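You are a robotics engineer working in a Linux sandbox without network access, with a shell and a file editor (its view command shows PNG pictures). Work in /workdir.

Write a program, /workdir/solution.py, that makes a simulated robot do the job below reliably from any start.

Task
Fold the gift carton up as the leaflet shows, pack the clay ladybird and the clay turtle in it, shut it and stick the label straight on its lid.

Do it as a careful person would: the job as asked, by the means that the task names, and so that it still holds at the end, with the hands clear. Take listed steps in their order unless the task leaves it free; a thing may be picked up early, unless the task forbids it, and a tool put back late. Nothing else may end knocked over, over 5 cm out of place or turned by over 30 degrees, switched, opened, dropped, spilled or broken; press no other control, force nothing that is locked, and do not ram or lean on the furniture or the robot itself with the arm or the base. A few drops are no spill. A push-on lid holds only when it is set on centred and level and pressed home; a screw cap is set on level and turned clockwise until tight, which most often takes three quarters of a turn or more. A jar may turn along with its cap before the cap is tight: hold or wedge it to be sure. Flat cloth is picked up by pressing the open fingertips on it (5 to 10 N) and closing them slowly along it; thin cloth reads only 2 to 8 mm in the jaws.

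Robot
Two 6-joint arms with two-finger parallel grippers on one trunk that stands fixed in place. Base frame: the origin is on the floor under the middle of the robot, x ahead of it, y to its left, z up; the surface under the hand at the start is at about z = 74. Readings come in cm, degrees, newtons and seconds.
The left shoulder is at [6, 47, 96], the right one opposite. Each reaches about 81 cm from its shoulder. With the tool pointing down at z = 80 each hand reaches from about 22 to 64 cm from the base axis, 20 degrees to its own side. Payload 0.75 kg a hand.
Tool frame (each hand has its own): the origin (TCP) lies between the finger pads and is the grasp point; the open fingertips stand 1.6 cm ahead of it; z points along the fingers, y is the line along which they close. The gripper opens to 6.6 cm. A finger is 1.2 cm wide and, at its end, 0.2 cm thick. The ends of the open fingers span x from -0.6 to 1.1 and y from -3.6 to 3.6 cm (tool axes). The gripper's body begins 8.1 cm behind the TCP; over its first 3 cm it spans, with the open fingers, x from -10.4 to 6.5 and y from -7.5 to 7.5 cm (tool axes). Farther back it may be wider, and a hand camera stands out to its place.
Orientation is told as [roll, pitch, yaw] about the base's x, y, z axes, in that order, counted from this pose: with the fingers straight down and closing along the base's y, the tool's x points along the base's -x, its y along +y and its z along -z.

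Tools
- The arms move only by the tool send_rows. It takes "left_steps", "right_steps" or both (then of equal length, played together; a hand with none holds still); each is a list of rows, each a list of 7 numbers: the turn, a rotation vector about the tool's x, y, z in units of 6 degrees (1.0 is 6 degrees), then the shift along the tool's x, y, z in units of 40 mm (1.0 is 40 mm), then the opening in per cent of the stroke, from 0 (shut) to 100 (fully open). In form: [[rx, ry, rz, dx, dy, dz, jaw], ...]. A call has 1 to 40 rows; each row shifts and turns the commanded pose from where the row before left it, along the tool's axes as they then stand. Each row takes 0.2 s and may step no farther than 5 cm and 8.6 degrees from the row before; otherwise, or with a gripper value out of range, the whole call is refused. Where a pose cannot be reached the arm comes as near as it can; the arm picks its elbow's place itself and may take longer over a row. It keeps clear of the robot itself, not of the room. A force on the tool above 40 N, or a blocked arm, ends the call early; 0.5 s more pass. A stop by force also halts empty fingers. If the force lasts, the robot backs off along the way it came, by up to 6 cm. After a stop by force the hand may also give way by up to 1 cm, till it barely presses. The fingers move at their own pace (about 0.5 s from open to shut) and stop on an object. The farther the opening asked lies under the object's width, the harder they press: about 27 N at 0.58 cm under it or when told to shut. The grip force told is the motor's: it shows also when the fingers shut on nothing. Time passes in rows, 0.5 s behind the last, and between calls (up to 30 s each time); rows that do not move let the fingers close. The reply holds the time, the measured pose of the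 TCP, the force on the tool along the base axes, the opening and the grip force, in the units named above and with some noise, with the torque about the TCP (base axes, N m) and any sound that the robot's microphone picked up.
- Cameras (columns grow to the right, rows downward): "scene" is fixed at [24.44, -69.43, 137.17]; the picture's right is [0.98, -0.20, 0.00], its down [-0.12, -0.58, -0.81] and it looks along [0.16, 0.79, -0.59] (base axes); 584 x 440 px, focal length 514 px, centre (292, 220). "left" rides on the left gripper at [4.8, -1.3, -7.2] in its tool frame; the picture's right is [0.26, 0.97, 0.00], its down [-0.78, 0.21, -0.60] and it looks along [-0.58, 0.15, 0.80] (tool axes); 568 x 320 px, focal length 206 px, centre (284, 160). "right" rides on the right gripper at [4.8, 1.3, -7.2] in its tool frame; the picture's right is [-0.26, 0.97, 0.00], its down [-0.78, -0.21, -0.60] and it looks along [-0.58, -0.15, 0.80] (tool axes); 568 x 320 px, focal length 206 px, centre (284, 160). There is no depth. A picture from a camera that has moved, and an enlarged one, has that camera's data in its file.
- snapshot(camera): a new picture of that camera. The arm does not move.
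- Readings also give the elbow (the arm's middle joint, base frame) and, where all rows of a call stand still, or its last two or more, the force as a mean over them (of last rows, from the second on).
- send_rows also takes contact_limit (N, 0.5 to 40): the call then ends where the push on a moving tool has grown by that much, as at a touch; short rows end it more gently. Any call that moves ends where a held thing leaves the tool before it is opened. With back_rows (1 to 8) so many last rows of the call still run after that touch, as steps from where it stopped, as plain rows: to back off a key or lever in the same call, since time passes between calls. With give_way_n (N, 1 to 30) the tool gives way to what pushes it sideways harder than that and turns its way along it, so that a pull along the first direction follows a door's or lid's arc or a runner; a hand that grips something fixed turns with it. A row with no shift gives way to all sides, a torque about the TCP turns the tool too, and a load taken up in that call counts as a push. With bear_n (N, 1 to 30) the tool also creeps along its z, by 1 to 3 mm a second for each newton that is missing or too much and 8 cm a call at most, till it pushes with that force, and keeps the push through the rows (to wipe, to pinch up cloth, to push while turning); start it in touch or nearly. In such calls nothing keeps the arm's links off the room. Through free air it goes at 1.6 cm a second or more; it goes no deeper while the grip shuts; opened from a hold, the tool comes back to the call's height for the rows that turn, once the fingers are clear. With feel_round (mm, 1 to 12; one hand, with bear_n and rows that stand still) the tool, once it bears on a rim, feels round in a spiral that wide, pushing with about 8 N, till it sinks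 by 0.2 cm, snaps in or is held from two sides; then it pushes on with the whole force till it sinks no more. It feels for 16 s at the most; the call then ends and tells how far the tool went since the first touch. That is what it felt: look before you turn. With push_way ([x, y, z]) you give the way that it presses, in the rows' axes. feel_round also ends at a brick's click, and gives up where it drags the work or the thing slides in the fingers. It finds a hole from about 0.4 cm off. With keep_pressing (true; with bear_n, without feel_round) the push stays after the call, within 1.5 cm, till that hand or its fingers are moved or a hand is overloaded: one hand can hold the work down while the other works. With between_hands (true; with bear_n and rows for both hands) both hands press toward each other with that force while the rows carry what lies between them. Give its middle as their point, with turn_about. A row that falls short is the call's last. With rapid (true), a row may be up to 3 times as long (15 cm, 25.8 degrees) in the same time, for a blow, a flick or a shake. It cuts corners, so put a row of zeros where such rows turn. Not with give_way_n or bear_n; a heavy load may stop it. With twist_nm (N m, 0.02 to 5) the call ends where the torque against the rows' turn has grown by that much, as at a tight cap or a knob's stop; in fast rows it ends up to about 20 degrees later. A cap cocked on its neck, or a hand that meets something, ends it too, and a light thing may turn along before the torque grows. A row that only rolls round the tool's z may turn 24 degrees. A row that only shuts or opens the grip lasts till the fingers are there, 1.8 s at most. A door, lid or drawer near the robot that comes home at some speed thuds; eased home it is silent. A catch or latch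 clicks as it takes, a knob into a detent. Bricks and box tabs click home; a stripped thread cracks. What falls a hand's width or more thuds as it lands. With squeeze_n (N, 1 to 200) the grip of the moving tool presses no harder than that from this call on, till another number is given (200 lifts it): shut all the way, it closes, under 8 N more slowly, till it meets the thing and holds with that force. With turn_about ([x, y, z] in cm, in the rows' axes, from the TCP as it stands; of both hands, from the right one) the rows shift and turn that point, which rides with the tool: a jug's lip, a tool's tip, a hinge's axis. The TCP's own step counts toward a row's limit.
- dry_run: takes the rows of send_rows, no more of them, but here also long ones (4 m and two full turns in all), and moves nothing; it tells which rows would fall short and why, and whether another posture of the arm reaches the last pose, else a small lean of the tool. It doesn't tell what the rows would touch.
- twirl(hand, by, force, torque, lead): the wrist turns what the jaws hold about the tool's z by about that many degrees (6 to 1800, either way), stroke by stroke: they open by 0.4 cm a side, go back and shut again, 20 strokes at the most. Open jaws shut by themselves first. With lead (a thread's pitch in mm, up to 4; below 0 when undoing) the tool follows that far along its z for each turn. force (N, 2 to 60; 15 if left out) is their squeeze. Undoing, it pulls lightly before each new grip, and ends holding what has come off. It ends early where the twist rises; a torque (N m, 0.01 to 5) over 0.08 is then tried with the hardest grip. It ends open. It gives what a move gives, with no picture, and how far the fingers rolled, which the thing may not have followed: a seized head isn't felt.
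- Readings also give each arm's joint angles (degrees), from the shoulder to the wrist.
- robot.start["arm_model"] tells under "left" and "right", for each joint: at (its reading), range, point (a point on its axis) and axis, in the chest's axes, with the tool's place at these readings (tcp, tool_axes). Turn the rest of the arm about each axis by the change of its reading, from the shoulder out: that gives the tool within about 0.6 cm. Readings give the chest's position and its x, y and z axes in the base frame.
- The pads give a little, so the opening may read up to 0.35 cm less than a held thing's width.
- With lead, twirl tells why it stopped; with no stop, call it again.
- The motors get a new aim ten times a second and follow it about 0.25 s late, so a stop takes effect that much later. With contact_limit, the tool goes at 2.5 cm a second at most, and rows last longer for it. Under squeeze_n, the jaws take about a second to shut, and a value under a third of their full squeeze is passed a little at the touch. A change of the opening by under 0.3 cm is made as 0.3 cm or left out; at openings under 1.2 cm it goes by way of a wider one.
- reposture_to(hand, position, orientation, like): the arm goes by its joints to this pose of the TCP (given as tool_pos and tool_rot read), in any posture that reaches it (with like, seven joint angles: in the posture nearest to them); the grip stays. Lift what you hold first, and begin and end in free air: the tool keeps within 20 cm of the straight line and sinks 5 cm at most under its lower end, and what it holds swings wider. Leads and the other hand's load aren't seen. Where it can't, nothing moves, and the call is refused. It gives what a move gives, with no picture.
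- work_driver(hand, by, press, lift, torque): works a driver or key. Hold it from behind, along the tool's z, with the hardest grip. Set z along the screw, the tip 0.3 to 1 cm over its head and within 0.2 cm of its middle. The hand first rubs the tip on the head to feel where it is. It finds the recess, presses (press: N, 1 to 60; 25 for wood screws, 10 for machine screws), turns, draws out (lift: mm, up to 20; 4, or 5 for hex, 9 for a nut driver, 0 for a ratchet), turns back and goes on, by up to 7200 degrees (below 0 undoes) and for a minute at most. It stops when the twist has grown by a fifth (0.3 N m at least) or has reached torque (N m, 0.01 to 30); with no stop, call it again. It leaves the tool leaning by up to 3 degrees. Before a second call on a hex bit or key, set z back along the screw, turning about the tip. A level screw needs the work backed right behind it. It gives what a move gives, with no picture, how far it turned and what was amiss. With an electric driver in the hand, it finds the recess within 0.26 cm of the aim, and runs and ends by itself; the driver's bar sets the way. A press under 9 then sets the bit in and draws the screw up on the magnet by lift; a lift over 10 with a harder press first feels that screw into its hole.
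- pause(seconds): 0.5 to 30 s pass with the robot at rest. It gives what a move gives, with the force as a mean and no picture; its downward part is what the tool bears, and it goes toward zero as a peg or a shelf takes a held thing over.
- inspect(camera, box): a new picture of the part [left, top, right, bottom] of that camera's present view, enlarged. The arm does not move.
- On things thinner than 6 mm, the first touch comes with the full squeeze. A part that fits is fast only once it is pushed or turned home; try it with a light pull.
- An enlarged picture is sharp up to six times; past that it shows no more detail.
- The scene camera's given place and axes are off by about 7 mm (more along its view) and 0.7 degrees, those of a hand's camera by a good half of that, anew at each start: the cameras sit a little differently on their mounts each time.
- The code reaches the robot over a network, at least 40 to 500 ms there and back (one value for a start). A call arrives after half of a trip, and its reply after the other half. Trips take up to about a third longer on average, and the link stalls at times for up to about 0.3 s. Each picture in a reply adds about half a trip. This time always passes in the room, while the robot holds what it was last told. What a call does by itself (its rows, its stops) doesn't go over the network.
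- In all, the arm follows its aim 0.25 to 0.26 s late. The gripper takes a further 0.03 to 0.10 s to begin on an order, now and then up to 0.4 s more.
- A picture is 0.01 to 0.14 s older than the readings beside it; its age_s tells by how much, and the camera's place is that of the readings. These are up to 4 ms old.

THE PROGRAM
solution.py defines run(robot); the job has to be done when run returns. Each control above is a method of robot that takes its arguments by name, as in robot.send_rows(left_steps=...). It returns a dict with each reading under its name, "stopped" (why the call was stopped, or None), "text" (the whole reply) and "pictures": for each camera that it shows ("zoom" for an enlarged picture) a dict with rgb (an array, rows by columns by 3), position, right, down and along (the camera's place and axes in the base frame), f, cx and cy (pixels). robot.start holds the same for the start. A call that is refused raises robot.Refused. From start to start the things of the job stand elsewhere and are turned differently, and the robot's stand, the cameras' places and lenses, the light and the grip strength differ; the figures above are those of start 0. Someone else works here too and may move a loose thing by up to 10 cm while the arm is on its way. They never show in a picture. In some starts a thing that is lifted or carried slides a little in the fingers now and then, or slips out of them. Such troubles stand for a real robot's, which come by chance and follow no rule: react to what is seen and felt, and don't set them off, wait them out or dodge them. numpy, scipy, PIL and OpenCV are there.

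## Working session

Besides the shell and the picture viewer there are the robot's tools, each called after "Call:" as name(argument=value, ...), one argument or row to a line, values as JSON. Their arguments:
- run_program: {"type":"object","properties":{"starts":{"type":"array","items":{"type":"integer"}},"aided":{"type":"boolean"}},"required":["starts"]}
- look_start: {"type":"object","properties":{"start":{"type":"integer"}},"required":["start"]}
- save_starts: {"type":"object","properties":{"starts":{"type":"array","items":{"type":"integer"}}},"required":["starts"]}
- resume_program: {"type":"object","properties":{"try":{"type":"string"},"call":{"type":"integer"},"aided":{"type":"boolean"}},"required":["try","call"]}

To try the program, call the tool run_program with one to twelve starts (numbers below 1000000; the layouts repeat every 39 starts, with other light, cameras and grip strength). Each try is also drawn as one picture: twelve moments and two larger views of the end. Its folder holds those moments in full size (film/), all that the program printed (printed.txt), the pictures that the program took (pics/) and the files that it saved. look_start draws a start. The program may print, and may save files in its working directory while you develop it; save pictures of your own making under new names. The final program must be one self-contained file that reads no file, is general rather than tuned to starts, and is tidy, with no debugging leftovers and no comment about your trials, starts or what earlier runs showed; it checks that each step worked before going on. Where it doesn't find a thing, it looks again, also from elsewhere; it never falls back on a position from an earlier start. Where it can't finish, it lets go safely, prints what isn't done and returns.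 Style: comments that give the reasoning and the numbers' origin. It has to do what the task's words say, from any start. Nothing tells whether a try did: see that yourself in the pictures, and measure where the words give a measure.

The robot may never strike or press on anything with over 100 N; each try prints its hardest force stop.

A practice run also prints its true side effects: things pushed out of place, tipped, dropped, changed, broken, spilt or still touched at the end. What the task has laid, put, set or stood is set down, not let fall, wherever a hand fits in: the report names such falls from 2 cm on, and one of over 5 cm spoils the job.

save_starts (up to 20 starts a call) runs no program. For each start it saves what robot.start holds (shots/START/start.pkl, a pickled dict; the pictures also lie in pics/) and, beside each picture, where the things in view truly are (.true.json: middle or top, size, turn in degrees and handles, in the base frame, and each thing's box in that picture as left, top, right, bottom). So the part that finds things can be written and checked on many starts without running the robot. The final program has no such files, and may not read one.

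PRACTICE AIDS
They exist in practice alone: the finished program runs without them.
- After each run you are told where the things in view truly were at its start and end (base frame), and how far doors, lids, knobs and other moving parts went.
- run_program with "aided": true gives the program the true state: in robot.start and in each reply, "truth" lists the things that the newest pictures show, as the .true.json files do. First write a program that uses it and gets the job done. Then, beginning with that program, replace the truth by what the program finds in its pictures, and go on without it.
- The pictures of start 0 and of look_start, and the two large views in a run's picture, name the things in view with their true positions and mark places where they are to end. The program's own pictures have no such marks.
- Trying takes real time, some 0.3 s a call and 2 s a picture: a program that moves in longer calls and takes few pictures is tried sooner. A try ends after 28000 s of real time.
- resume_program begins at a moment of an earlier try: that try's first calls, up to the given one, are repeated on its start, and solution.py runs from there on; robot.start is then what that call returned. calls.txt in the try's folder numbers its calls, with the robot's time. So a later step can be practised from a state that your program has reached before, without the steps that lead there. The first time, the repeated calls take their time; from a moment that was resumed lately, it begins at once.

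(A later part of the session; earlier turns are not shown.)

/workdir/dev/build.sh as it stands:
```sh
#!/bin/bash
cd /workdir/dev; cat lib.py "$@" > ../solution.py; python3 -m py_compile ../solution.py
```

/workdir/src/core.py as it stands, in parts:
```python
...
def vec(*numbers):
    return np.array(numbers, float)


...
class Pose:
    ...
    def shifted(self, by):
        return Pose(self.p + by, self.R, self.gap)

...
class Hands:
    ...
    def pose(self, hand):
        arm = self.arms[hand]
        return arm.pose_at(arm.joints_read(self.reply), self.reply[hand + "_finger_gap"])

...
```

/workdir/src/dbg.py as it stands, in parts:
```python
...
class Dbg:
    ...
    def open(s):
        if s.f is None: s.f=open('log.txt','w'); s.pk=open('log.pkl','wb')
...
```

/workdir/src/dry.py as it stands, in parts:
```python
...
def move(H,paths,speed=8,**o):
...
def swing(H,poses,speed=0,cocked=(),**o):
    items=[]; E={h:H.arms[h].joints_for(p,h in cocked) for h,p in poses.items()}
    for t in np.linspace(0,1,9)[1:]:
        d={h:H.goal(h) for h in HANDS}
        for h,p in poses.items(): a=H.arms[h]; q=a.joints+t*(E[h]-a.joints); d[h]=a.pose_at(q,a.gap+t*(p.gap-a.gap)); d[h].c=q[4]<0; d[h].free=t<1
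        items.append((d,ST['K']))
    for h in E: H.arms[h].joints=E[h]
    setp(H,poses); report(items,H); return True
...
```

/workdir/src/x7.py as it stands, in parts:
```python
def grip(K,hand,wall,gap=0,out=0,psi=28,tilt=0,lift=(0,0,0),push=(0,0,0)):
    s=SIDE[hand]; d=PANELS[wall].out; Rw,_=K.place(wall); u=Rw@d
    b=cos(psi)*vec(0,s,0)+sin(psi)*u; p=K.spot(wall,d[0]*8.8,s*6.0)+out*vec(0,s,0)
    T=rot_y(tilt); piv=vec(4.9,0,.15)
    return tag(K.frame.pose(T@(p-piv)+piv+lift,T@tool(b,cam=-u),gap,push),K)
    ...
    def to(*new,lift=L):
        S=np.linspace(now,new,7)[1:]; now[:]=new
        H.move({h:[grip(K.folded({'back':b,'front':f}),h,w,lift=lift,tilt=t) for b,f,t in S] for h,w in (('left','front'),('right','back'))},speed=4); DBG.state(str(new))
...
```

```bash
cd /workdir/src; cat carton.py dbg.py x7.py dry.py build.sh env.py
```

```text
# ---------------------------------------------------------------------------------------------
# The carton as stiff panels on creases
# ---------------------------------------------------------------------------------------------

class Panel:
    """A panel of the flat blank: the panel that carries it, its crease and its outline."""

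    def __init__(self, parent, out, crease, corners):
        self.parent = parent
        self.out = vec(*out, 0)
        self.axis = np.cross(self.out, UP)
        self.pivot = crease * self.out + CARD / 2 * UP
        corners = np.array(corners, float)
        if cv2.contourArea(corners.astype(np.float32), oriented=True) < 0:
            corners = corners[::-1]
        self.corners = np.c_[corners, np.full(len(corners), CARD / 2)]


def make_panels():
    def about_x(half):
        return half + [(x, -y) for x, y in half[::-1] if y]

    def about_y(half):
        return half + [(-x, y) for x, y in half[::-1]]

    ear = [(5.1, 8.0), (5.17, 12.05), (5.6, 12.48), (8.95, 12.48), (10.42, 10.05), (10.55, 8.0)]
    wing = [(10.95, 7.2), (11.2, 8.2), (11.55, 9.0), (12.05, 9.7), (12.85, 10.55), (15.0, 12.22), (17.9, 12.22),
            (19.7, 7.2)]
    panels = {
        "floor": Panel(None, (1, 0), 0, about_x([(-4.9, 8.3), (4.9, 8.3)])),
        "front": Panel("floor", (-1, 0), 4.9,
                       about_x([(-4.9, 8.1), (-10.7, 8.1), (-10.7, 1.08), (-9.96, 0.75), (-9.65, 0)])),
        "back": Panel("floor", (1, 0), 4.9, about_x([(4.9, 8.1), (10.8, 8.1)])),
        "lid": Panel("back", (1, 0), 10.8, about_x([(10.8, 7.3), (20.3, 7.3)])),
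        "tuck": Panel("lid", (1, 0), 20.3,
                      about_x([(20.3, 6.8), (23.5, 6.8), (24.2, 6.65), (24.93, 6.15), (25.43, 5.4), (25.6, 4.7)]))}
    for side, s in SIDE.items():
        for name, parent, crease, corners in (
                ("front ear", "front", 8.0, [(-x, y) for x, y in ear]),
                ("back ear", "back", 8.0, ear),
                ("wing", "lid", 7.2, wing),
                ("outer", "floor", 8.3, about_y([(5.0, 8.3), (5.0, 14.2)])),
                ("rim", side + " outer", 14.2, about_y([(4.58, 14.2), (4.56, 14.87)])),
                ("inner", side + " rim", 14.87, about_y([(4.56, 14.87), (4.25, 20.62), (1.05, 20.62), (0.8, 20.95)]))):
            panels[side + " " + name] = Panel(parent, (0, s), crease, [(x, s * y) for x, y in corners])
    return panels


PANELS = make_panels()


class Carton:
    """Where the carton stands and how far each crease is folded."""

    def __init__(self, frame, angles=None):
        self.frame = frame
        self.angles = {**dict.fromkeys(PANELS, 0.0), **(angles or {})}

    def folded(self, angles):
        return Carton(self.frame, {**self.angles, **angles})

    def place(self, name):
        """(R, t) that take a point of the flat blank to where its panel now holds it, in the carton's frame."""
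        panel = PANELS[name]
        if panel.parent is None:
            return np.eye(3), np.zeros(3)
        R, t = self.place(panel.parent)
        fold = rot_vec(panel.axis * self.angles[name])
        return R @ fold, t + R @ (panel.pivot - fold @ panel.pivot)

    def spot(self, name, x, y, off=0.0):
        """A point of a panel, so far off its middle plane towards the carton's inside."""
        R, t = self.place(name)
        return R @ vec(x, y, CARD / 2 + off) + t

import pickle, os, time, copy
class Dbg:
    def __init__(s): s.n=0; s.truth={}; s.f=None; s.extra={}
    def open(s):
        if s.f is None: s.f=open('log.txt','w'); s.pk=open('log.pkl','wb')
    def log(s,*a):
        s.open(); print(s.n,*[np.round(x,2).tolist() if isinstance(x,(np.ndarray,float,np.floating)) else x for x in a],file=s.f,flush=True)
    def note(s,hands,kind,r):
        s.open(); s.hands=hands
        s.now={t['name'].replace('gift carton ',''):t for t in r.get('truth',[])}; s.truth.update(s.now)
        d={k:v for k,v in r.items() if k not in('pictures','text')}; d.update(kind=kind,n=s.n,arms={h:dict(a.__dict__) for h,a in hands.arms.items()},scene_place=hands.scene_place,extra=s.extra)
        pickle.dump(d,s.pk); s.pk.flush()
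        if kind not in('snapshot','inspect','start'):
            e=[l for l in r['text'].split('\n') if not l.startswith(('left_','right_','clock','chest','left joints','right joints','stops so far'))]
            if e: s.log('!!',e)
        for c in r.get('pictures',{}).values():
            if kind!='start':
                os.makedirs('my',exist_ok=True); cv2.imwrite('my/%03d.png'%s.n,c['rgb'][:,:,::-1]); pickle.dump({k:v for k,v in c.items() if k!='rgb'},open('my/%03d.pkl'%s.n,'wb'))
    def calibrated(s,hands,frame,views,pictures):
        s.extra['frame']=(frame.x,frame.y,frame.yaw); s.frame=frame
        s.log('frame',vec(frame.x,frame.y,frame.yaw),s.truth.get('gift carton',{}).get('centre'))
        for h in HANDS:
            a=hands.arms[h]; e=a.errors
            s.log(h,e,[(len(ed[0]),round(float(np.median(abs(edge_misses(c,a.camera_at(c.joints),frame,ed)))),2)) for hh,c,ed in views if hh==h],(pictures[h][0].project(FINGER_CORNERS,(a.mount[0]+e[6:9],rot_vec(e[9:12])@a.mount[1]))-finger_corners(pictures[h],a)).ravel())
    def state(s,tag,*hs):
        H=s.hands
        f=lambda v,k=2:' '.join('%.*f'%(k,x) for x in v)
        s.log(tag,*['%s[%s] lag[%s] F[%s] g%.2f'%(h[0],f(s.frame.local(H.pose(h).p)),f(H.lag(h)),f(H.reply[h+'_ft_force'],0),H.reply[h+'_finger_gap']) for h in hs or HANDS],'|',s.angles())
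    def angles(s):
        ab=lambda k:''.join(w[0] for w in k.split()) if ' ' in k else k
        c=s.now.get('gift carton')
        return ' '.join('%s=%.0f'%(ab(k),t['now']) for k,t in sorted(s.now.items()) if 'now' in t and abs(t['now'])>.5)+(' C%.1f,%.1f,%.1f y%.0f t%.0f'%(*s.frame.local(vec(*c['centre'])),c['yaw']+90-s.frame.yaw,c['tilt']) if c else '')
    def zoom(s,local,half):
        c=s.scene; P=s.frame.point(local); u,v=c.project(P,s.hands.scene_place); k=half*c.f/np.linalg.norm(P-c.p)
        H,W=440,584; a=min(k*W/H,W/2); k=min(k,H/2); u=np.clip(u,a,W-a); v=np.clip(v,k,H-k)
        return s.hands.look('scene',[u-a,v-k,u+a,v+k])
DBG=Dbg()
_call=Hands.call
def _logged(self,control,**kw):
    r=_call(self,control,**kw); DBG.n+=1; DBG.note(self,control,r); return r
Hands.call=_logged
def readlog(d):
    f=open(d+'/log.pkl','rb'); L=[]
    while True:
        try: L.append(pickle.load(f))
        except EOFError: return L
def begin(robot):
    h=Hands(robot); DBG.scene=Camera(robot.start['pictures']['scene']); DBG.extra['scene']={k:(v if k!='rgb' else v[:1,:1]) for k,v in robot.start['pictures']['scene'].items()}; DBG.note(h,'start',robot.start); return h
def resume(robot,run,n):
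    d=[d for d in readlog('/workdir/runs/'+run) if d['n']==n][0]
    h=Hands.__new__(Hands); h.robot=robot; h.reply=robot.start; h.scene_place=d['scene_place']; h.arms={}
    for k,v in d['arms'].items(): h.arms[k]=Arm.__new__(Arm); h.arms[k].__dict__.update(v)
    DBG.n=n; DBG.extra=d['extra']; DBG.scene=Camera(d['extra']['scene']); DBG.frame=Frame(*d['extra']['frame']); DBG.note(h,'start',robot.start)
    return h,DBG.frame
def mark(hands,tag):
    hands.call('pause',seconds=.5); DBG.log('MARK',tag)
def true_frame():
    t=DBG.truth; c=t['gift carton']
    ys=[atan2(v['axis'][1],v['axis'][0]) for k,v in DBG.now.items() if k in('front wall','back wall','lid','left outer wall','right outer wall')]
    return Frame(c['centre'][0],c['centre'][1],np.mean([(y+45)%90-45 for y in ys]+[c['yaw']+90]))
def finger(F,p,R,gap,side,push=(0,0,0)):
    y=R[:,1]*np.sign(R[:,1]@vec(*side)); return F.pose(vec(*p)-y*gap/2,R,gap,push)
def tag(pose,k): pose.k=k; return pose
def tool(back,jaw=None,cam=None):
    z=-unit(vec(*back))
    if jaw is not None: y=unit(vec(*jaw)-z*(z@vec(*jaw))); return np.stack([np.cross(y,z),y,z],1)
    x=unit(vec(*cam)-z*(z@vec(*cam))); return np.stack([x,np.cross(z,x),z],1)
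NAMES={'front':'front wall','back':'back wall','lid':'lid','tuck':'tuck flap'}
for _s in HANDS: NAMES.update({_s+' front ear':_s+' front ear',_s+' back ear':_s+' back ear',_s+' wing':_s+' lid wing',_s+' outer':_s+' outer wall',_s+' rim':_s+' wall top',_s+' inner':_s+' inner wall'})
def true_carton(H=None):
    if H:
        for c in ('scene','left','right'): H.look(c)
    F=DBG.frame=true_frame(); DBG.extra['frame']=(F.x,F.y,F.yaw)
    A=DBG.extra.setdefault('angles',{}); A.update({n:DBG.truth[t]['now'] for n,t in NAMES.items() if t in DBG.truth})
    return Carton(F,A)
def assume(k): pass
def grip(K,hand,wall,gap=0,out=0,psi=28,tilt=0,lift=(0,0,0),push=(0,0,0)):
    s=SIDE[hand]; d=PANELS[wall].out; Rw,_=K.place(wall); u=Rw@d
    b=cos(psi)*vec(0,s,0)+sin(psi)*u; p=K.spot(wall,d[0]*8.8,s*6.0)+out*vec(0,s,0)
    T=rot_y(tilt); piv=vec(4.9,0,.15)
    return tag(K.frame.pose(T@(p-piv)+piv+lift,T@tool(b,cam=-u),gap,push),K)
def run(robot):
    H,F=resume(robot,'020_start3',55); K=true_carton(H); F=K.frame
    H.call('pause',seconds=5)
    g=H.goal('right'); k=K.folded({'back':38})
    H.move({'right':[tag(g.shifted((1.5,0,-1.5)),k),g.shifted((.5,-6,-1.5)),g.shifted((-1,-7,6))]},speed=5); DBG.state('out','right')
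    k2=K.folded({'back':60})
    a=grip(k2,'right','back',6.6,7.5)
    H.swing({'right':a.shifted((0,0,6))},cocked=['right']); DBG.log(H.reply['right_joint angles'],H.arms['right'].joints)
    H.move({'right':tag(a,k)}); H.settle('right'); H.move({'right':tag(grip(k2,'right','back',6.6),k)},speed=5); DBG.state('in','right'); H.look('right')
    H.move({'right':grip(k2,'right','back')},speed=2,hold=2); DBG.state('gripped','right')
    H.move({'left':H.goal('left').shifted((0,0,3))}); H.swing({'left':F.pose((-6,20,14),aim(-60,50,0),6.6)},cocked=['left']); mark(H,'gripped')
    for a in (80,100,120):
        H.move({'right':grip(K.folded({'back':a}),'right','back')},speed=3); DBG.state('w%d'%a,'right')
    H.call('pause',seconds=8); true_carton(H)
    K=K.folded({'back':70}); L=vec(3,0,6)
    H.move({'right':[grip(K.folded({'back':95}),'right','back'),grip(K,'right','back'),grip(K,'right','back',lift=(0,0,3)),grip(K,'right','back',lift=L,tilt=20)]},speed=4); DBG.state('lifted','right')
    H.swing({'left':grip(K,'left','front',6.6,8,lift=L,tilt=17)},cocked=['left']); H.settle('left'); H.look('left')
    H.move({'left':grip(K,'left','front',6.6,0,lift=L,tilt=17)},speed=5); H.look('left'); H.look('scene')
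    H.move({'left':grip(K,'left','front',0,0,lift=L,tilt=17)},speed=2,hold=2); DBG.state('both'); mark(H,'both')
    now=[70,0,17]
    def to(*new,lift=L):
        S=np.linspace(now,new,7)[1:]; now[:]=new
        H.move({h:[grip(K.folded({'back':b,'front':f}),h,w,lift=lift,tilt=t) for b,f,t in S] for h,w in (('left','front'),('right','back'))},speed=4); DBG.state(str(new))
    to(70,60,0); to(70,150,0); H.call('pause',seconds=10); true_carton(H); DBG.frame=F
    to(70,75,0); to(150,75,0); H.call('pause',seconds=10); true_carton(H); DBG.frame=F
    to(88,88,0); to(88,88,0,lift=(3,0,0)); K=K.folded({'back':88,'front':88})
    H.move({h:[grip(K,h,w,5,lift=(3,0,0)),grip(K,h,w,5,8,lift=(3,0,0))] for h,w in (('left','front'),('right','back'))},speed=4); true_carton(H); DBG.state('free')
import sys; sys.path.insert(0,'/workdir/src')
import geo,env
from geo import *
G=dict(env.__dict__); ST={'K':None}; OFF=float(sys.argv[2]) if len(sys.argv)>2 else None; SHOW=[int(a) for a in sys.argv[3:]]; SH=[]
class Fake:
    start={'text':''}
def fake_resume(robot,run,n):
    L=[d for d in readlog('/workdir/runs/'+run) if d['n']<=n]; H,F=resume(Fake(),run,n); H.reply=L[-1]
    for d in L: DBG.truth.update({t['name'].replace('gift carton ',''):t for t in d.get('truth',[])})
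    DBG.now=DBG.truth; K=true_carton(); ST['C0']=[33.5,0]
    for a in H.arms.values(): g=a.goal; a.errors=np.zeros(18); a.joints=a.joints_for(g.shifted((0,OFF or 0,0)))
    if OFF: K.frame=Frame(K.frame.x,K.frame.y+OFF,K.frame.yaw); ST['C0'][1]=OFF
    ST['K']=K; ST['n']=0; return H,K.frame
def report(items,H):
    ST['n']+=1; worst={}
    for poses,K in items:
        for h,p in poses.items():
            ARMS[h].joints=H.arms[h].joints.copy(); ARMS[h].joints[4]=-1 if getattr(p,'c',H.arms[h].joints[4]<0) else 1
            q=ARMS[h].joints_for(p)
            if h in ST and abs(q-ST[h]).max()>80: worst[h+'J']='%s JUMP %s'%(h[0],np.round(q))
            ST[h]=q
        for s in check(poses,K,ST['C0'],.7):
            k,_,v=s.rpartition(' ')
            if 'UNREACH' in s:
                if not getattr(poses['left' if s[0]=='l' else 'right'],'free',0): worst[s[:9]]=s
            elif (k not in worst or float(v)<float(worst[k].split()[-1])) and not('.f' in k[:3] and k[3] in '+-' and ('/floor' in k or (float(v)>-.25 and k.split('/')[1] in PANELS))): worst[k]=s
    if ST['n'] in SHOW: SH.append((str(ST['n']),*items[-1]))
    print(ST['n'],'L%d'%sys._getframe(2).f_lineno,', '.join(worst.values()))
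def setp(H,poses):
    for h,p in poses.items(): a=H.arms[h]; a.joints=a.joints_for(p); a.gap=p.gap; a.push=p.push
def move(H,paths,speed=8,**o):
    paths={h:p if isinstance(p,list) else [p] for h,p in paths.items()}; items=[]
    for i in range(max(map(len,paths.values()))):
        a={h:H.goal(h) for h in HANDS}; b=dict(a); b.update({h:p[min(i,len(p)-1)] for h,p in paths.items()})
        K0=ST['K']; K1=next((p.k for p in b.values() if hasattr(p,'k')),K0)
        n=int(max(np.linalg.norm(a[h].p-b[h].p)/3+np.linalg.norm(turn_of(a[h].R.T@b[h].R))/25 for h in HANDS))+1
        for t in np.arange(1,n+1)/n: items.append(({h:a[h].towards(b[h],t) for h in HANDS},Carton(K1.frame,{k:K0.angles[k]*(1-t)+t*K1.angles[k] for k in PANELS})))
        ST['K']=K1; setp(H,b)
    report(items,H); return True
def swing(H,poses,speed=0,cocked=(),**o):
    items=[]; E={h:H.arms[h].joints_for(p,h in cocked) for h,p in poses.items()}
    for t in np.linspace(0,1,9)[1:]:
        d={h:H.goal(h) for h in HANDS}
        for h,p in poses.items(): a=H.arms[h]; q=a.joints+t*(E[h]-a.joints); d[h]=a.pose_at(q,a.gap+t*(p.gap-a.gap)); d[h].c=q[4]<0; d[h].free=t<1
        items.append((d,ST['K']))
    for h in E: H.arms[h].joints=E[h]
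    setp(H,poses); report(items,H); return True
Hands.move=move; Hands.swing=swing; Hands.pose=Hands.goal
for m in ('look','call','settle'): setattr(Hands,m,lambda *a,**k:None)
Dbg.note=lambda s,h,*a:setattr(s,'hands',h); Dbg.state=Dbg.log=Dbg.zoom=lambda *a:None
def tc(H=None): return ST['K']
def assume(k): ST['K']=k
G.update(resume=fake_resume,true_carton=tc,assume=assume)
exec(compile(open('/workdir/src/'+sys.argv[1]).read(),sys.argv[1],'exec'),G); G['run'](None)
if SH: cv2.imwrite('/workdir/dev/v.png',np.hstack([draw(p,K,ST['C0'],t) for t,p,K in SH[:4]]))
#!/bin/bash
cd /workdir/src; cat core.py see.py $(cat parts.txt 2>/dev/null) dbg.py "$@" > ../solution.py; python3 -m py_compile ../solution.py
import sys,os
for f in ['core.py','see.py']+(open('/workdir/src/parts.txt').read().split() if os.path.exists('/workdir/src/parts.txt') else [])+['dbg.py']: exec(compile(open('/workdir/src/'+f).read(),f,'exec'))
np.set_printoptions(precision=2,suppress=True,linewidth=200)
```

```bash
cd /workdir/src; cat see.py geo.py; cat x5_wedge.py; tail -25 ../runs/019_start3/solution.py; cat ../dev/last.sh
```

```text
# ---------------------------------------------------------------------------------------------
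# Pictures
# ---------------------------------------------------------------------------------------------

class Camera:
    """A picture with the place of the camera that took it."""

    def __init__(self, picture):
        self.rgb = np.asarray(picture["rgb"], np.float32)
        self.p = vec(*picture["position"])
        u, _, v = np.linalg.svd(np.stack([picture["right"], picture["down"], picture["along"]], 1))
        self.R = u @ v
        self.f = float(picture["f"])
        self.centre = vec(picture["cx"], picture["cy"]) - 0.5
        self.joints = None

    def project(self, points, place=None):
        p, R = place or (self.p, self.R)
        local = (points - p) @ R
        return self.centre + self.f * local[..., :2] / np.maximum(local[..., 2:], 1e-3)

    def rays(self, pixels):
        pixels = np.asarray(pixels, float)
        return np.concatenate([(pixels - self.centre) / self.f, np.ones(pixels.shape[:-1] + (1,))], -1) @ self.R.T

    def on_level(self, pixels, z):
        rays = self.rays(pixels)
        return self.p + rays * (z - self.p[2]) / rays[..., 2:]

    def colours(self, pixels):
        """Colours at a two-dimensional array of pixels; black outside the picture."""
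        pixels = np.clip(pixels, -10, 5000).astype(np.float32)
        return cv2.remap(self.rgb, pixels[..., 0], pixels[..., 1], cv2.INTER_LINEAR)


def is_pink(colours):
    r, g, b = np.moveaxis(colours, -1, 0)
    return (r > 1.17 * g) & (r < 2.1 * g) & (b > 0.88 * g) & (r > 1.05 * b) & (r > 40)


def is_blue(colours):
    r, g, b = np.moveaxis(colours, -1, 0)
    return (b > 1.15 * r) & (g > 1.03 * r) & (b > 35)


# ---------------------------------------------------------------------------------------------
# The flat blank, which is also the target that the arms are calibrated on
# ---------------------------------------------------------------------------------------------

BOARD = 74.6
CARD = 0.3
HALF_OUTLINE = [
    (-9.65, 0), (-9.96, 0.75), (-10.7, 1.08), (-10.7, 8.1), (-10.5, 8.15), (-10.4, 10.05), (-8.95, 12.48),
    (-5.6, 12.48), (-5.17, 12.05), (-5.0, 12.05), (-5.0, 14.35), (-4.58, 14.4), (-4.25, 20.62), (-1.05, 20.62),
    (-0.8, 20.95), (0.8, 20.95), (1.05, 20.62), (4.25, 20.62), (4.58, 14.4), (5.0, 14.35), (5.0, 12.05),
    (5.17, 12.05), (5.6, 12.48), (8.95, 12.48), (10.45, 10.05), (10.6, 8.2), (10.85, 8.1), (10.95, 7.3),
    (11.2, 8.2), (11.55, 9.0), (12.05, 9.7), (12.85, 10.55), (14.15, 11.6), (15.0, 12.22), (17.9, 12.22),
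    (19.65, 7.35), (20.3, 7.35), (20.4, 6.8), (23.5, 6.8), (24.2, 6.65), (24.93, 6.15), (25.43, 5.4), (25.6, 4.7)]
OUTLINE = np.array(HALF_OUTLINE + [(x, -y) for x, y in HALF_OUTLINE[:0:-1]])


class Frame:
    """The carton's place: origin on the board under the middle of its floor, x towards the lid, y to the left."""

    def __init__(self, x, y, yaw):
        self.x, self.y, self.yaw = x, y, yaw
        self.R = rot_z(yaw)

    def point(self, local):
        return np.asarray(local, float) @ self.R.T + vec(self.x, self.y, BOARD)

    def local(self, point):
        return (point - vec(self.x, self.y, BOARD)) @ self.R

    def pose(self, local, R, gap=0.0, push=(0, 0, 0)):
        return Pose(self.point(local), self.R @ R, gap, self.R @ push)


def outline_marks():
    """Points every 3.5 mm along the straight parts of the blank's upper edge, with their outward normals."""
    points, normals = [], []
    for a, b in zip(OUTLINE, np.roll(OUTLINE, -1, 0)):
        length = np.linalg.norm(b - a)
        if length > 0.75:
            along = (b - a) / length
            for s in np.linspace(0.3, length - 0.3, int(length / 0.35)):
                points.append([*(a + s * along), CARD])
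                normals.append([-along[1], along[0], 0])
    return np.array(points), np.array(normals)


MARKS, MARK_NORMALS = outline_marks()


def find_blank(cameras):
    """Matches the blank's shape, pink with blue around it, on a plan view made from the pictures."""
    cell = 0.5
    xs, ys = np.arange(-5, 85, cell), np.arange(-60, 60, cell)
    grid = np.stack([*np.meshgrid(xs, ys), np.full((len(ys), len(xs)), BOARD + CARD)], -1)
    seen = [camera.colours(camera.project(grid)) for camera in cameras]
    plan = np.clip(sum(1.0 * is_pink(colours) - 1.0 * is_blue(colours) for colours in seen), -1, 1)
    best = 0.0, None
    for yaw in range(-20, 21, 2):
        shape = np.zeros((121, 121), np.uint8)
        cv2.fillPoly(shape, [np.round(OUTLINE @ rot_z(yaw)[:2, :2].T / cell + 60).astype(np.int32)], 1)
        template = 2.0 * shape - cv2.dilate(shape, np.ones((13, 13), np.uint8))
        scores = cv2.matchTemplate(plan.astype(np.float32), template.astype(np.float32), cv2.TM_CCORR)
        row, column = np.unravel_index(scores.argmax(), scores.shape)
        score = scores.max() / np.abs(template).sum()
        if score > best[0]:
            best = score, Frame(xs[column + 60], ys[row + 60], yaw)
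    return best[1] if best[0] > 0.25 else None


def blank_edges(camera, place, frame, reach):
    """Seeks the step from pink to blue within so many pixels of each mark: (which marks, where, normals)."""
    points, normals = frame.point(MARKS), MARK_NORMALS @ frame.R.T
    pixels = camera.project(points, place)
    across = (camera.project(points + 0.05 * np.cross(normals, UP), place) - pixels)[:, ::-1] * vec(1, -1)
    across /= np.linalg.norm(across, axis=1, keepdims=True) + 1e-9
    across *= np.sign((across * (camera.project(points + 0.05 * normals, place) - pixels)).sum(1))[:, None]
    steps = np.arange(-reach - 5, reach + 5.1, 0.5)
    colours = camera.colours(pixels[:, None] + steps[None, :, None] * across[:, None])
    fall = -ndimage.gaussian_filter1d(colours[..., 0] - 0.5 * colours[..., 2], 1.5, axis=1, order=1)
    pink, blue = is_pink(colours), is_blue(colours)
    fits = np.roll(pink, 5, 1) & np.roll(pink, 8, 1) & ~np.roll(pink, -8, 1)
    fits &= np.roll(blue, -6, 1) | np.roll(blue, -10, 1)
    fits[:, :10] = fits[:, -10:] = False
    scores = np.where(fits, fall, 0) * np.exp(-0.5 * (steps / reach) ** 2)
    found = np.flatnonzero(scores.max(1) > 1.5)
    peak = scores.argmax(1)[found]
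    before, at, after = (fall[found, peak + k] for k in (-1, 0, 1))
    offset = steps[peak] + 0.5 * np.clip(0.5 * (before - after) / (before - 2 * at + after - 1e-9), -1, 1)
    return found, pixels[found] + offset[:, None] * across[found], across[found]


def edge_misses(camera, place, frame, edges):
    found, pixels, across = edges
    return ((camera.project(frame.point(MARKS[found]), place) - pixels) * across).sum(1)


def locate_camera(camera, frame):
    """The camera's place as the blank's outline shows it, and the edges; None where the outline does not fit."""
    starts = [(camera.p, camera.R)]
    seeming = find_blank([camera])
    if seeming is not None:
        starts.append((frame.point(seeming.local(camera.p)), frame.R @ seeming.R.T @ camera.R))
    best = 60, None
    for p, R in starts:
        def place(x):
            return p + x[:3], rot_vec(x[3:]) @ R

        x = np.zeros(6)
        for reach in (30, 20, 12, 6, 3, 3):
            edges = blank_edges(camera, place(x), frame, reach)
            stiffness = vec(1, 1, 1, 0.4, 0.4, 0.4) * reach / 10
            x = least_squares(lambda x: np.r_[edge_misses(camera, place(x), frame, edges), x * stiffness], x,
                              loss="cauchy", f_scale=reach / 6, max_nfev=20).x
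        close = abs(edge_misses(camera, place(x), frame, edges)) < 0.8
        if close.sum() > best[0] and close.mean() > 0.7:
            best = close.sum(), (place(x), edges)
    return best[1]


# The corners of the open fingertips that stand highest in a hand camera's picture, in the tool frame.
FINGER_CORNERS = np.array([[0.78, -3.38, 1.6], [0.78, 3.38, 1.6]])


def finger_corners(cameras, arm):
    """The fingers are what stays dark in all of a hand's pictures; returns the pixels of their corners."""
    bright = np.percentile([camera.rgb[..., 0] for camera in cameras], 85, axis=0).astype(np.float32)
    corners = []
    for guess, inward in zip(cameras[0].project(FINGER_CORNERS, arm.mount), (1, -1)):
        left, top = np.round(guess).astype(int) - 40
        patch = cv2.resize(bright[top:top + 80, left:left + 80], None, fx=4, fy=4, interpolation=cv2.INTER_CUBIC)
        dark = patch < 0.5 * (np.percentile(patch, 2) + np.percentile(patch, 70))
        labels, count = ndimage.label(dark)
        rows, columns = np.nonzero(labels == 1 + np.argmax(ndimage.sum(dark, labels, range(1, count + 1))))
        k = np.argmin(rows - 0.4 * inward * columns)
        corners.append(vec(left, top) + (vec(columns[k], rows[k]) - 1.5) / 4)
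    return np.array(corners)


# The spread to be expected of Arm.errors, from the robot's description.
ERROR_SPREAD = np.repeat([1.5, 2.5, 0.4, 0.4, 0.2, 0.4], 3)


def fit_arms(hands, frame, views, corners=None):
    """Fits both arms' errors and the blank's place to all (hand, camera, edges) at once; returns the place."""
    def misses(x):
        errors = dict(zip(HANDS, x[3:].reshape(2, 18)))
        # Neighbouring marks share their errors, so each counts for much less than its 0.3 pixel of noise.
        parts = [edge_misses(camera, hands.arms[hand].camera_at(camera.joints, errors[hand]), Frame(*x[:3]), edges)
                 for hand, camera, edges in views]
        parts = [0.5 * np.sign(part) * np.sqrt(np.log1p(part ** 2) + 0.05 * part ** 2) for part in parts]
        for hand, e in errors.items():
            parts.append(e / ERROR_SPREAD)
            if corners:
                p, R = hands.arms[hand].mount
                camera = next(view[1] for view in views if view[0] == hand)
                miss = camera.project(FINGER_CORNERS, (p + e[6:9], rot_vec(e[9:12]) @ R)) - corners[hand]
                parts.append(2.0 * miss.ravel())
        return np.concatenate(parts)

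    x = least_squares(misses, np.r_[frame.x, frame.y, frame.yaw, *(hands.arms[hand].errors for hand in HANDS)],
                      max_nfev=25).x
    for hand, errors in zip(HANDS, x[3:].reshape(2, 18)):
        hands.arms[hand].errors = errors
    return Frame(*x[:3])


def rest_pose(hand):
    """High up beside the robot, clear of the other hand's work and of the scene camera's view."""
    return Pose(vec(30, 32 * SIDE[hand], 100), aim(-30 * SIDE[hand], 10), STROKE)


# Views of the blank for the left hand (mirrored for the right): fingertips' place, heading against the arm's
# own, lean and roll. They differ in every joint, so that each joint's zero shows.
SURVEY = [((0, 6, 13), 0, 15, 0), ((8, 13, 12), 0, 35, -80), ((7, 3, 11), -25, 30, -130),
          ((2, 17, 10), -50, 30, -20), ((1, 4, 11), 35, 35, 60), ((6, 14, 14), 0, 0, -60)]


def calibrate(hands):
    """Finds the blank, and from pictures of it how far the arms and cameras are from what they read."""
    frame = find_blank([Camera(picture) for picture in hands.robot.start["pictures"].values()])
    if frame is None:
        hands.swing({hand: Pose(vec(30, 14 * SIDE[hand], 102), aim(0, -15), STROKE) for hand in HANDS})
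        frame = find_blank([hands.look(name) for name in ("left", "right", "scene")])
    if frame is None:
        raise Failed("the flat carton was not found")
    views, pictures = [], {hand: [] for hand in HANDS}
    for index in range(len(SURVEY)):
        poses = {}
        for hand in HANDS:
            # The right hand takes the views in the opposite order: one hand is out while the other is in.
            (x, y, z), heading, lean, roll = SURVEY[index if hand == "left" else -1 - index]
            p = frame.point((x, y * SIDE[hand], z))
            poses[hand] = Pose(p, aim(hands.arms[hand].heading_to(p) + heading * SIDE[hand], lean, roll * SIDE[hand]),
                               STROKE)
            while not hands.arms[hand].reaches(poses[hand]) and abs(poses[hand].p[1]) < 40:
                poses[hand] = poses[hand].shifted(vec(0, SIDE[hand], 0))
        hands.swing(poses, hold=2)
        for hand in HANDS:
            camera = hands.look(hand)
            pictures[hand].append(camera)
            located = locate_camera(camera, frame)
            if located:
                views.append((hand, camera, located[1]))
        if index in (0, 2) and views:
            frame = fit_arms(hands, frame, views)
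    if any(sum(view[0] == hand for view in views) < 3 for hand in HANDS):
        raise Failed("the hands' cameras did not see the flat carton well enough")
    frame = fit_arms(hands, frame, views, {hand: finger_corners(pictures[hand], hands.arms[hand]) for hand in HANDS})
    DBG.calibrated(hands, frame, views, pictures)
    return frame

# offline clearance checker
from env import *
from scipy.spatial import ConvexHull
import itertools
def box(x,y,z): return np.array(list(itertools.product(x,y,z)),float)
def parts(hand,gap):
    P={}
    for s,n in ((1,'f+'),(-1,'f-')):
        g=gap/2
        P[n]=np.array([(x,s*(g+y),1.6) for x in(-.2,.8) for y in(0,.2)]+[(x,s*(g+y),-4.4) for x in(-2.6,2.9) for y in(.3,2.5)]+[(x,s*(g+y),-8.1) for x in(-2.6,2.9) for y in(.3,2.7)])
    P['rail']=box((-2.6,2.6),(-7.5,7.5),(-8.1,-10))
    yc=-1.3*SIDE[hand]
    P['cam']=box((2.6,6.5),(yc-1,yc+1),(-7.2,-9.2))
    P['d405']=np.r_[box((-10.4,),(-2.1,2.1),(-9.5,)),box((-11,),(-2.1,2.1),(-12,)),box((-2,),(-2.1,2.1),(-11,-14)),box((-6.3,),(-2.1,2.1),(-11,-14))]
    P['wrist']=box((-3,3),(-3,3),(-10,-22))
    return P
def cloud(V,step=.5):
    h=ConvexHull(V); out=[V]
    for s in h.simplices:
        for a,b in ((0,1),(1,2),(0,2)):
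            n=int(np.linalg.norm(V[s[a]]-V[s[b]])/step)+2; out.append(np.linspace(V[s[a]],V[s[b]],n))
    return np.concatenate(out)
def sd(V,pts):
    e=ConvexHull(V).equations; return (pts@e[:,:3].T+e[:,3]).max(1).min()
def panel_cloud(name,step=.4):
    c=PANELS[name].corners; out=[np.linspace(a,b,int(np.linalg.norm(a-b)/step)+2) for a,b in zip(c,np.roll(c,-1,0))]
    g=[(x,y,.15) for x in np.arange(c[:,0].min(),c[:,0].max(),.7) for y in np.arange(c[:,1].min(),c[:,1].max(),.7) if cv2.pointPolygonTest(c[:,:2].astype(np.float32),(x,y),False)>0]
    return np.concatenate(out+[np.array(g).reshape(-1,3)])
PC={n:panel_cloud(n) for n in PANELS}
START=pickle.load(open('/workdir/shots/3/start.pkl','rb')); ARMS={h:Arm(h,START) for h in HANDS}
def world(hand,pose):
    W={n:(V-TIP)@pose.R.T+pose.p for n,V in parts(hand,pose.gap).items()}
    a=ARMS[hand]; q=a.joints_for(pose); up=rot_z(q[0])@rot_y(q[1]); fo=up@rot_y(q[2]); el=a.shoulder+up@UPPER_ARM
    W['fore']=box((-2.5,2.5),(-3,3),(0,30))@fo.T+el
    return W
def room(C0):
    return {'stand':box((0,18),(-70,70),(74,83.3)),'feeder':box((C0[0]+9.2,C0[0]+21),(C0[1]-38,C0[1]-26),(74,82.1)),'label':box((C0[0]+6.7,C0[0]+10),(C0[1]-34.5,C0[1]-29.5),(82,82.2))}
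def check(poses,K,C0=None,lim=1.0):
    W={h:world(h,p) for h,p in poses.items()}; out=[]
    env=room(C0 if C0 is not None else (K.frame.x,K.frame.y))
    pcs={n:K.frame.point(PC[n]@K.place(n)[0].T+K.place(n)[1]) for n in PANELS}
    for h,w in W.items():
        if not ARMS[h].reaches(poses[h]): out.append('%s UNREACH %s'%(h[0],np.round(ARMS[h].joints_for(poses[h]))))
        for n,V in w.items():
            d=V[:,2].min()-BOARD
            if d<lim and n[0]!='f': out.append('%s.%s/board %.1f'%(h[0],n,d))
            cl=cloud(V)
            for m,U in env.items():
                d=min(sd(U,cl),sd(V,cloud(U,1.)))
                if d<lim: out.append('%s.%s/%s %.1f'%(h[0],n,m,d))
            for m,pc in pcs.items():
                d=sd(V,pc)-.15
                if d<(lim if n[:2] not in('f+','f-') else .3): out.append('%s.%s/%s %.1f'%(h[0],n,m,d))
            if h=='left' and 'right' in W:
                for m,U in W['right'].items():
                    if np.linalg.norm(U.mean(0)-V.mean(0))<30:
                        d=min(sd(U,cl),sd(V,cloud(U)))
                        if d<lim+.5: out.append('l.%s/r.%s %.1f'%(n,m,d))
    return out
def draw(poses,K,C0=None,text='',S=9,size=380):
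    ims=[]; F=K.frame
    for A in (np.array([[0,-1,0],[-1,0,0]]),np.array([[0,-1,0],[0,0,-1]]),np.array([[1,0,0],[0,0,-1]])):
        top=A[1,2]==0; im=np.full((size if top else 260,size,3),255,np.uint8)
        pr=lambda P:np.round(F.local(P)@A.T*S+(size/2,size/2+30 if top else 245)).astype(np.int32)
        for m,U in room(C0 if C0 is not None else (F.x,F.y)).items(): cv2.polylines(im,[cv2.convexHull(pr(U))],True,(170,170,170))
        for n,p in PANELS.items():
            R,t=K.place(n); cv2.polylines(im,[pr(F.point(p.corners@R.T+t))],True,(160,60,230),1,cv2.LINE_AA)
        for h,p in poses.items():
            for V in world(h,p).values(): cv2.polylines(im,[cv2.convexHull(pr(V))],True,(200,60,0) if h=='left' else (0,130,0),1,cv2.LINE_AA)
        ims.append(im)
    im=np.vstack(ims); cv2.putText(im,text,(3,14),0,.5,(0,0,0)); im[:,-1]=0; return im
def show(items,C0=None):
    for t,p,K in items: print(t,check(p,K,C0))
    cv2.imwrite('/workdir/dev/v.png',np.hstack([draw(p,K,C0,t) for t,p,K in items[:4]]))
def run(robot):
    H,F=resume(robot,'019_start3',42); H.look('scene'); F=DBG.frame=true_frame(); K=Carton(F)
    G=6.6; hold=H.goal('left')
    def root(a,Y,t=0,push=0,lean=62,roll=0,X=9.8):
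        k=K.folded({'back':a}); return finger(F,k.spot('back',X,Y,0.05-a*.003),aim(72,lean,90+roll),G,(sin(a),0,-cos(a)-.5),(-t*sin(a),push,t*cos(a)))
    def tip():
        p=H.pose('right'); y=p.R[:,1]*np.sign(p.R[2,1]); return ' '.join('%.2f'%v for v in F.local(p.p-y*p.gap/2))
    for push in (0,4,8,12):
        H.move({'right':root(0,-7.3,0,push),'left':Pose(hold.p,hold.R,0,(0,-push/2,-24))},speed=2); DBG.state('push%d '%push+tip(),'right')
        if H.lag('right')[1]>-.2: break
    H.look('right')
    for a in (5,10,15,20,25,30,40,50):
        H.move({'right':root(a,-7.3,min(a,20)*.2,push*max(0,1-a/20),62+min(a,30)*.4),'left':hold},speed=3); DBG.state('w%d '%a+tip(),'right')
    H.look('right'); H.look('left'); H.look('scene')
    for a in (40,30,20,10,5,10,15,20,25,30,40,50):
        H.move({'right':root(a,-7.3,0,0,62+min(a,30)*.4)},speed=3); DBG.state('w%d '%a+tip(),'right')
    y=R[:,1]*np.sign(R[:,1]@vec(*side)); return F.pose(vec(*p)-y*gap/2,R,gap,push)
def run(robot):
    H,F=resume(robot,'008_start3',24); K=Carton(F)
    Rh=aim(-50,30,-90); hp=(1.5,1)
    R=aim(72,60,90); G=6.6; dn=(0,0,-1)
    def edge(a,push,out=0,down=0,t=0,X=7.8):
        k=K.folded({'right back ear':a}); return finger(F,k.spot('right back ear',X,-12.6-out,0.03),R,G,dn,(0,push*cos(a)+t*sin(a),-push*sin(a)-down+t*cos(a)))
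    H.swing({'right':edge(0,0,1).shifted(8*UP),'left':F.pose((*hp,5),Rh)})
    H.move({'right':edge(0,0,1).shifted(1.5*UP),'left':F.pose((*hp,1.5),Rh)}); H.settle(*HANDS)
    H.move({'left':[F.pose((*hp,.4),Rh),F.pose((*hp,.4),Rh,0,(0,0,-24))]},speed=3)
    H.look('right'); H.look('scene'); DBG.state('held'); mark(H,'held')
    push=7
    H.move({'right':[edge(0,0,.6,0),edge(0,0,0,1),edge(0,push,0,2)],'left':[H.goal('left')]*2+[F.pose((*hp,.4),Rh,0,(0,-3,-24))]},speed=2); DBG.state('touch')
    for a in (10,20,30,40):
        H.move({'right':edge(a,push,t=min(a,20)*.1)},speed=2); DBG.state('a%d'%a,'right')
        if H.lag('right')[1]>1.: return
    H.move({'right':[edge(35,2),edge(30,0,.8)],'left':F.pose((*hp,.4),Rh,0,(0,0,-24))},speed=3); DBG.state('off','right')
    H.move({'right':[edge(10,0,.8),edge(0,0,.6,1),edge(0,1,-1,0,X=8.5)]},speed=3); DBG.state('under','right')
    def root(a,Y,t=0):
        k=K.folded({'back':a}); return finger(F,k.spot('back',9.5,Y,0.05-a*.003),aim(72,62,90+min(a,45)),G,(sin(a),0,-cos(a)),(-t*sin(a),0,t*cos(a)))
    H.move({'right':root(0,-8.9)},speed=3); DBG.state('wedged','right'); H.look('right'); H.look('scene')
    for a in (5,10,20,30,45,60,75,85):
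        H.move({'right':root(a,np.interp(a,(0,45),(-8.9,-7)),min(a,20)*.17)},speed=3); DBG.state('w%d'%a,'right')
    H.look('right'); H.look('left'); H.look('scene')
    H.move({'right':[root(70,-7),root(55,-7)]},speed=3); DBG.state('back','right')
#!/bin/bash
# last.sh cols scale : log and montage of the newest run
cd /workdir; R=$(ls -d runs/* | tail -1); echo $R $(date +%T); cut -c1-260 $R/log.txt | tail -${3:-70}; tail -5 $R/printed.txt; ls $R/my/*.png >/dev/null 2>&1 && python3 dev/tile.py dev/v.png ${1:-3} ${2:-0.8} $R/my/*.png
```

View /workdir/start0/pics/000_scene.png

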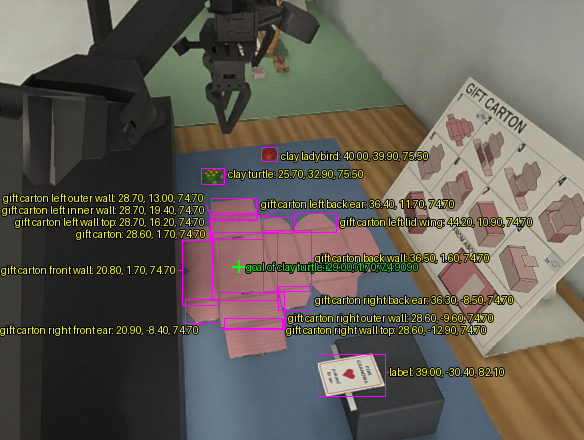

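```bash
cd /workdir/src; python3 - <<'E'
s=open('x7.py').read()
s=s.replace("+out*vec(0,s,0)","+out*b")
s=s.replace("g.shifted((-1,-7,6))]","g.shifted((-1,-7,6)),g.shifted((-1,-7,20))]")
s=s.replace("a=grip(k2,'right','back',6.6,7.5)","a=grip(k2,'right','back',6.6,9)")
s=s.replace("a.shifted((0,0,6))}","a.shifted((0,0,14))}")
s=s.replace("L=vec(3,0,6)","L=vec(5,0,5)").replace("lift=(3,0,0)","lift=(5,0,0)")
open('x7.py','w').write(s)
E
python3 dry.py x7.py 0
```

```text
1 L10 r.rail/right inner 0.5, r.wrist/label 0.6
2 L13 
3 L14 r.cam/feeder 0.5
4 L14 r.f-/right wing -0.6, r.rail/right wing 0.6
5 L15 r.f+/right back ear -0.8, r.rail/right wing 0.6
6 L16 r.f+/right back ear -0.8, r.rail/right wing 0.6
7 L16 r.f+/right back ear -0.8, r.rail/right wing 0.6
8 L18 r.f+/right back ear -0.8, r.rail/right wing 0.6
9 L18 r.f+/right back ear -0.8, r.rail/right wing 0.6
10 L18 r.f+/right back ear -0.8, r.rail/right wing 0.6
11 L21 r.f+/right back ear -0.8, r.rail/right wing 0.6, r.f-/back -0.6, r.f-/lid -0.5, r.f-/right back ear -0.5, r.f-/right wing -1.0, r.f+/right wing -1.3
12 L22 l.f-/stand -0.4, l.rail/stand -1.5
13 L23 l.rail/stand -0.1
14 L24 
15 L28 
16 L28 l.f+/left wing -1.2, l.rail/left wing 0.6, l.f-/left wing -0.3
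17 L28 l.f+/left wing -0.8, l.rail/left wing 0.6
18 L28 l.f+/left wing -0.5, l.f-/lid -0.5, l.f-/left wing -1.0, r.rail/right wing 0.6
19 L28 r.rail/right wing 0.6, l.f-/left wing -0.9, l.f+/lid -0.4, l.f+/left wing -1.3, l.f-/lid -0.4
20 L28 l.rail/left wing 0.6, r.rail/right wing 0.6
21 L32 l.rail/left wing 0.6, r.f+/right wing -0.3, r.rail/right wing 0.6
```

```bash
cd /workdir/src; python3 - <<'E'
s=open('x7.py').read()
s=s.replace("H.swing({'left':grip(K,'left','front',6.6,8,lift=L,tilt=17)},cocked=['left']);","H.swing({'left':grip(K,'left','front',6.6,8,lift=L,tilt=17).shifted((2,0,5))},cocked=['left']); H.move({'left':grip(K,'left','front',6.6,8,lift=L,tilt=17)});")
s=s.replace("F.pose((-6,20,14)","F.pose((0,20,18)").replace("L=vec(5,0,5)","L=vec(6,0,6)").replace("lift=(5,0,0)","lift=(6,0,0)")
s=s.replace("to(70,60,0); to(70,150,0);","to(90,10,0); to(150,10,0);").replace("to(70,75,0); to(150,75,0);","to(82,10,0); to(82,80,0); to(82,150,0);")
open('x7.py','w').write(s)
E
python3 dry.py x7.py 0 | sed -n 12,15p; ./build.sh x7.py
```

```text
12 L22 
13 L22 l.rail/stand -0.3
14 L23 
15 L24 
```

Call:
resume_program(
  try="020_start3",
  call=55,
  aided=true,
)

```text
start 3: the program ran to its end; ended at 238 s after 55 calls; force stops 1, the hardest at 41 N; side effects: none; picture: runs/023_start3/film.png
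truly, at the start (base frame, cm): gift carton middle [33.5, 0.1, 74.7], turned -90.0 degrees; clay ladybird middle [50.1, 21.9, 75.5], turned -81.0 degrees; gift carton inside top [33.9, 0.1, 74.9], turned -90.0 degrees; clay turtle middle [49.0, 34.8, 75.5], turned -90.0 degrees; label middle [43.9, -32.0, 82.1], turned -90.0 degrees; gift carton right outer wall middle [33.4, -11.2, 74.7], turned to 0.0 degrees (shut 90.0, open 0.0); gift carton right wall top middle [33.4, -14.5, 74.7], turned to -0.0 degrees (shut 90.0, open 0.0); gift carton right inner wall middle [33.4, -17.7, 74.7], turned to -0.0 degrees (shut 90.0, open 0.0); gift carton right front ear middle [25.7, -10.0, 74.7], turned to -0.0 degrees (shut 90.0, open 0.0); gift carton right back ear middle [41.1, -10.1, 74.7], turned to 0.0 degrees (shut 90.0, open 0.0); gift carton front wall middle [25.7, 0.1, 74.7], turned to 0.0 degrees (shut 90.0, open 0.0); gift carton back wall middle [41.4, 0.0, 74.7], turned to -0.0 degrees (shut 90.0, open 0.0); blue craft board middle [41.0, 0.0, 74.3], turned -90.0 degrees; gift carton left inner wall middle [33.6, 17.8, 74.7], turned to -0.0 degrees (shut 90.0, open 0.0); gift carton right lid wing middle [49.0, -9.3, 74.7], turned to 0.0 degrees (shut 90.0, open 0.0); gift carton left wall top middle [33.5, 14.6, 74.7], turned to -0.0 degrees (shut 90.0, open 0.0)
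truly, at the end (base frame, cm): gift carton middle [33.7, 0.1, 74.7], turned -89.0 degrees; clay ladybird middle [50.1, 21.9, 75.5], turned -81.0 degrees; gift carton inside top [34.1, 0.1, 74.9], turned -89.0 degrees; clay turtle middle [49.0, 34.8, 75.5], turned -90.0 degrees; label middle [44.8, -30.5, 82.1], turned -99.0 degrees; gift carton right lid wing middle [47.8, -9.0, 80.3], turned to -0.5 degrees (shut 90.0, open 0.0); gift carton left wall top middle [33.4, 14.7, 74.8], turned to -0.0 degrees (shut 90.0, open 0.0); gift carton left inner wall middle [33.4, 17.9, 74.8], turned to -0.0 degrees (shut 90.0, open 0.0); gift carton left outer wall middle [33.5, 11.4, 74.8], turned to 0.0 degrees (shut 90.0, open 0.0); gift carton right back ear middle [40.8, -9.8, 76.8], turned to 16.8 degrees (shut 90.0, open 0.0); gift carton left back ear middle [40.8, 10.4, 76.2], turned to 0.0 degrees (shut 90.0, open 0.0); gift carton left front ear middle [25.8, 10.1, 74.8], turned to 0.0 degrees (shut 90.0, open 0.0); gift carton right wall top middle [33.9, -14.5, 74.8], turned to -0.0 degrees (shut 90.0, open 0.0); gift carton right outer wall middle [33.9, -11.2, 74.8], turned to 0.0 degrees (shut 90.0, open 0.0); gift carton right inner wall middle [34.0, -17.7, 74.8], turned to -0.0 degrees (shut 90.0, open 0.0); gift carton left lid wing middle [47.5, 9.7, 80.4], turned to 0.0 degrees (shut 90.0, open 0.0)
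truly, parts that move: gift carton right outer wall turns from 90 (shut) to 0 (open) degrees: 0 at the start, 0 to 0 on the way, 0 at the end; gift carton right wall top turns from 90 (shut) to 0 (open) degrees: -0 at the start, -0 to -0 on the way, -0 at the end; gift carton right inner wall turns from 90 (shut) to 0 (open) degrees: -0 at the start, -0 to -0 on the way, -0 at the end; gift carton right front ear turns from 90 (shut) to 0 (open) degrees: -0 at the start, -0 to -0 on the way, 0 at the end; gift carton right back ear turns from 90 (shut) to 0 (open) degrees: 0 at the start, 0 to 37.3 on the way, 16.8 at the end; gift carton front wall turns from 90 (shut) to 0 (open) degrees: 0 at the start, 0 to 0 on the way, 0 at the end; gift carton back wall turns from 90 (shut) to 0 (open) degrees: -0 at the start, -0 to 68.2 on the way, 32.1 at the end; gift carton left inner wall turns from 90 (shut) to 0 (open) degrees: -0 at the start, -0 to -0 on the way, -0 at the end
```

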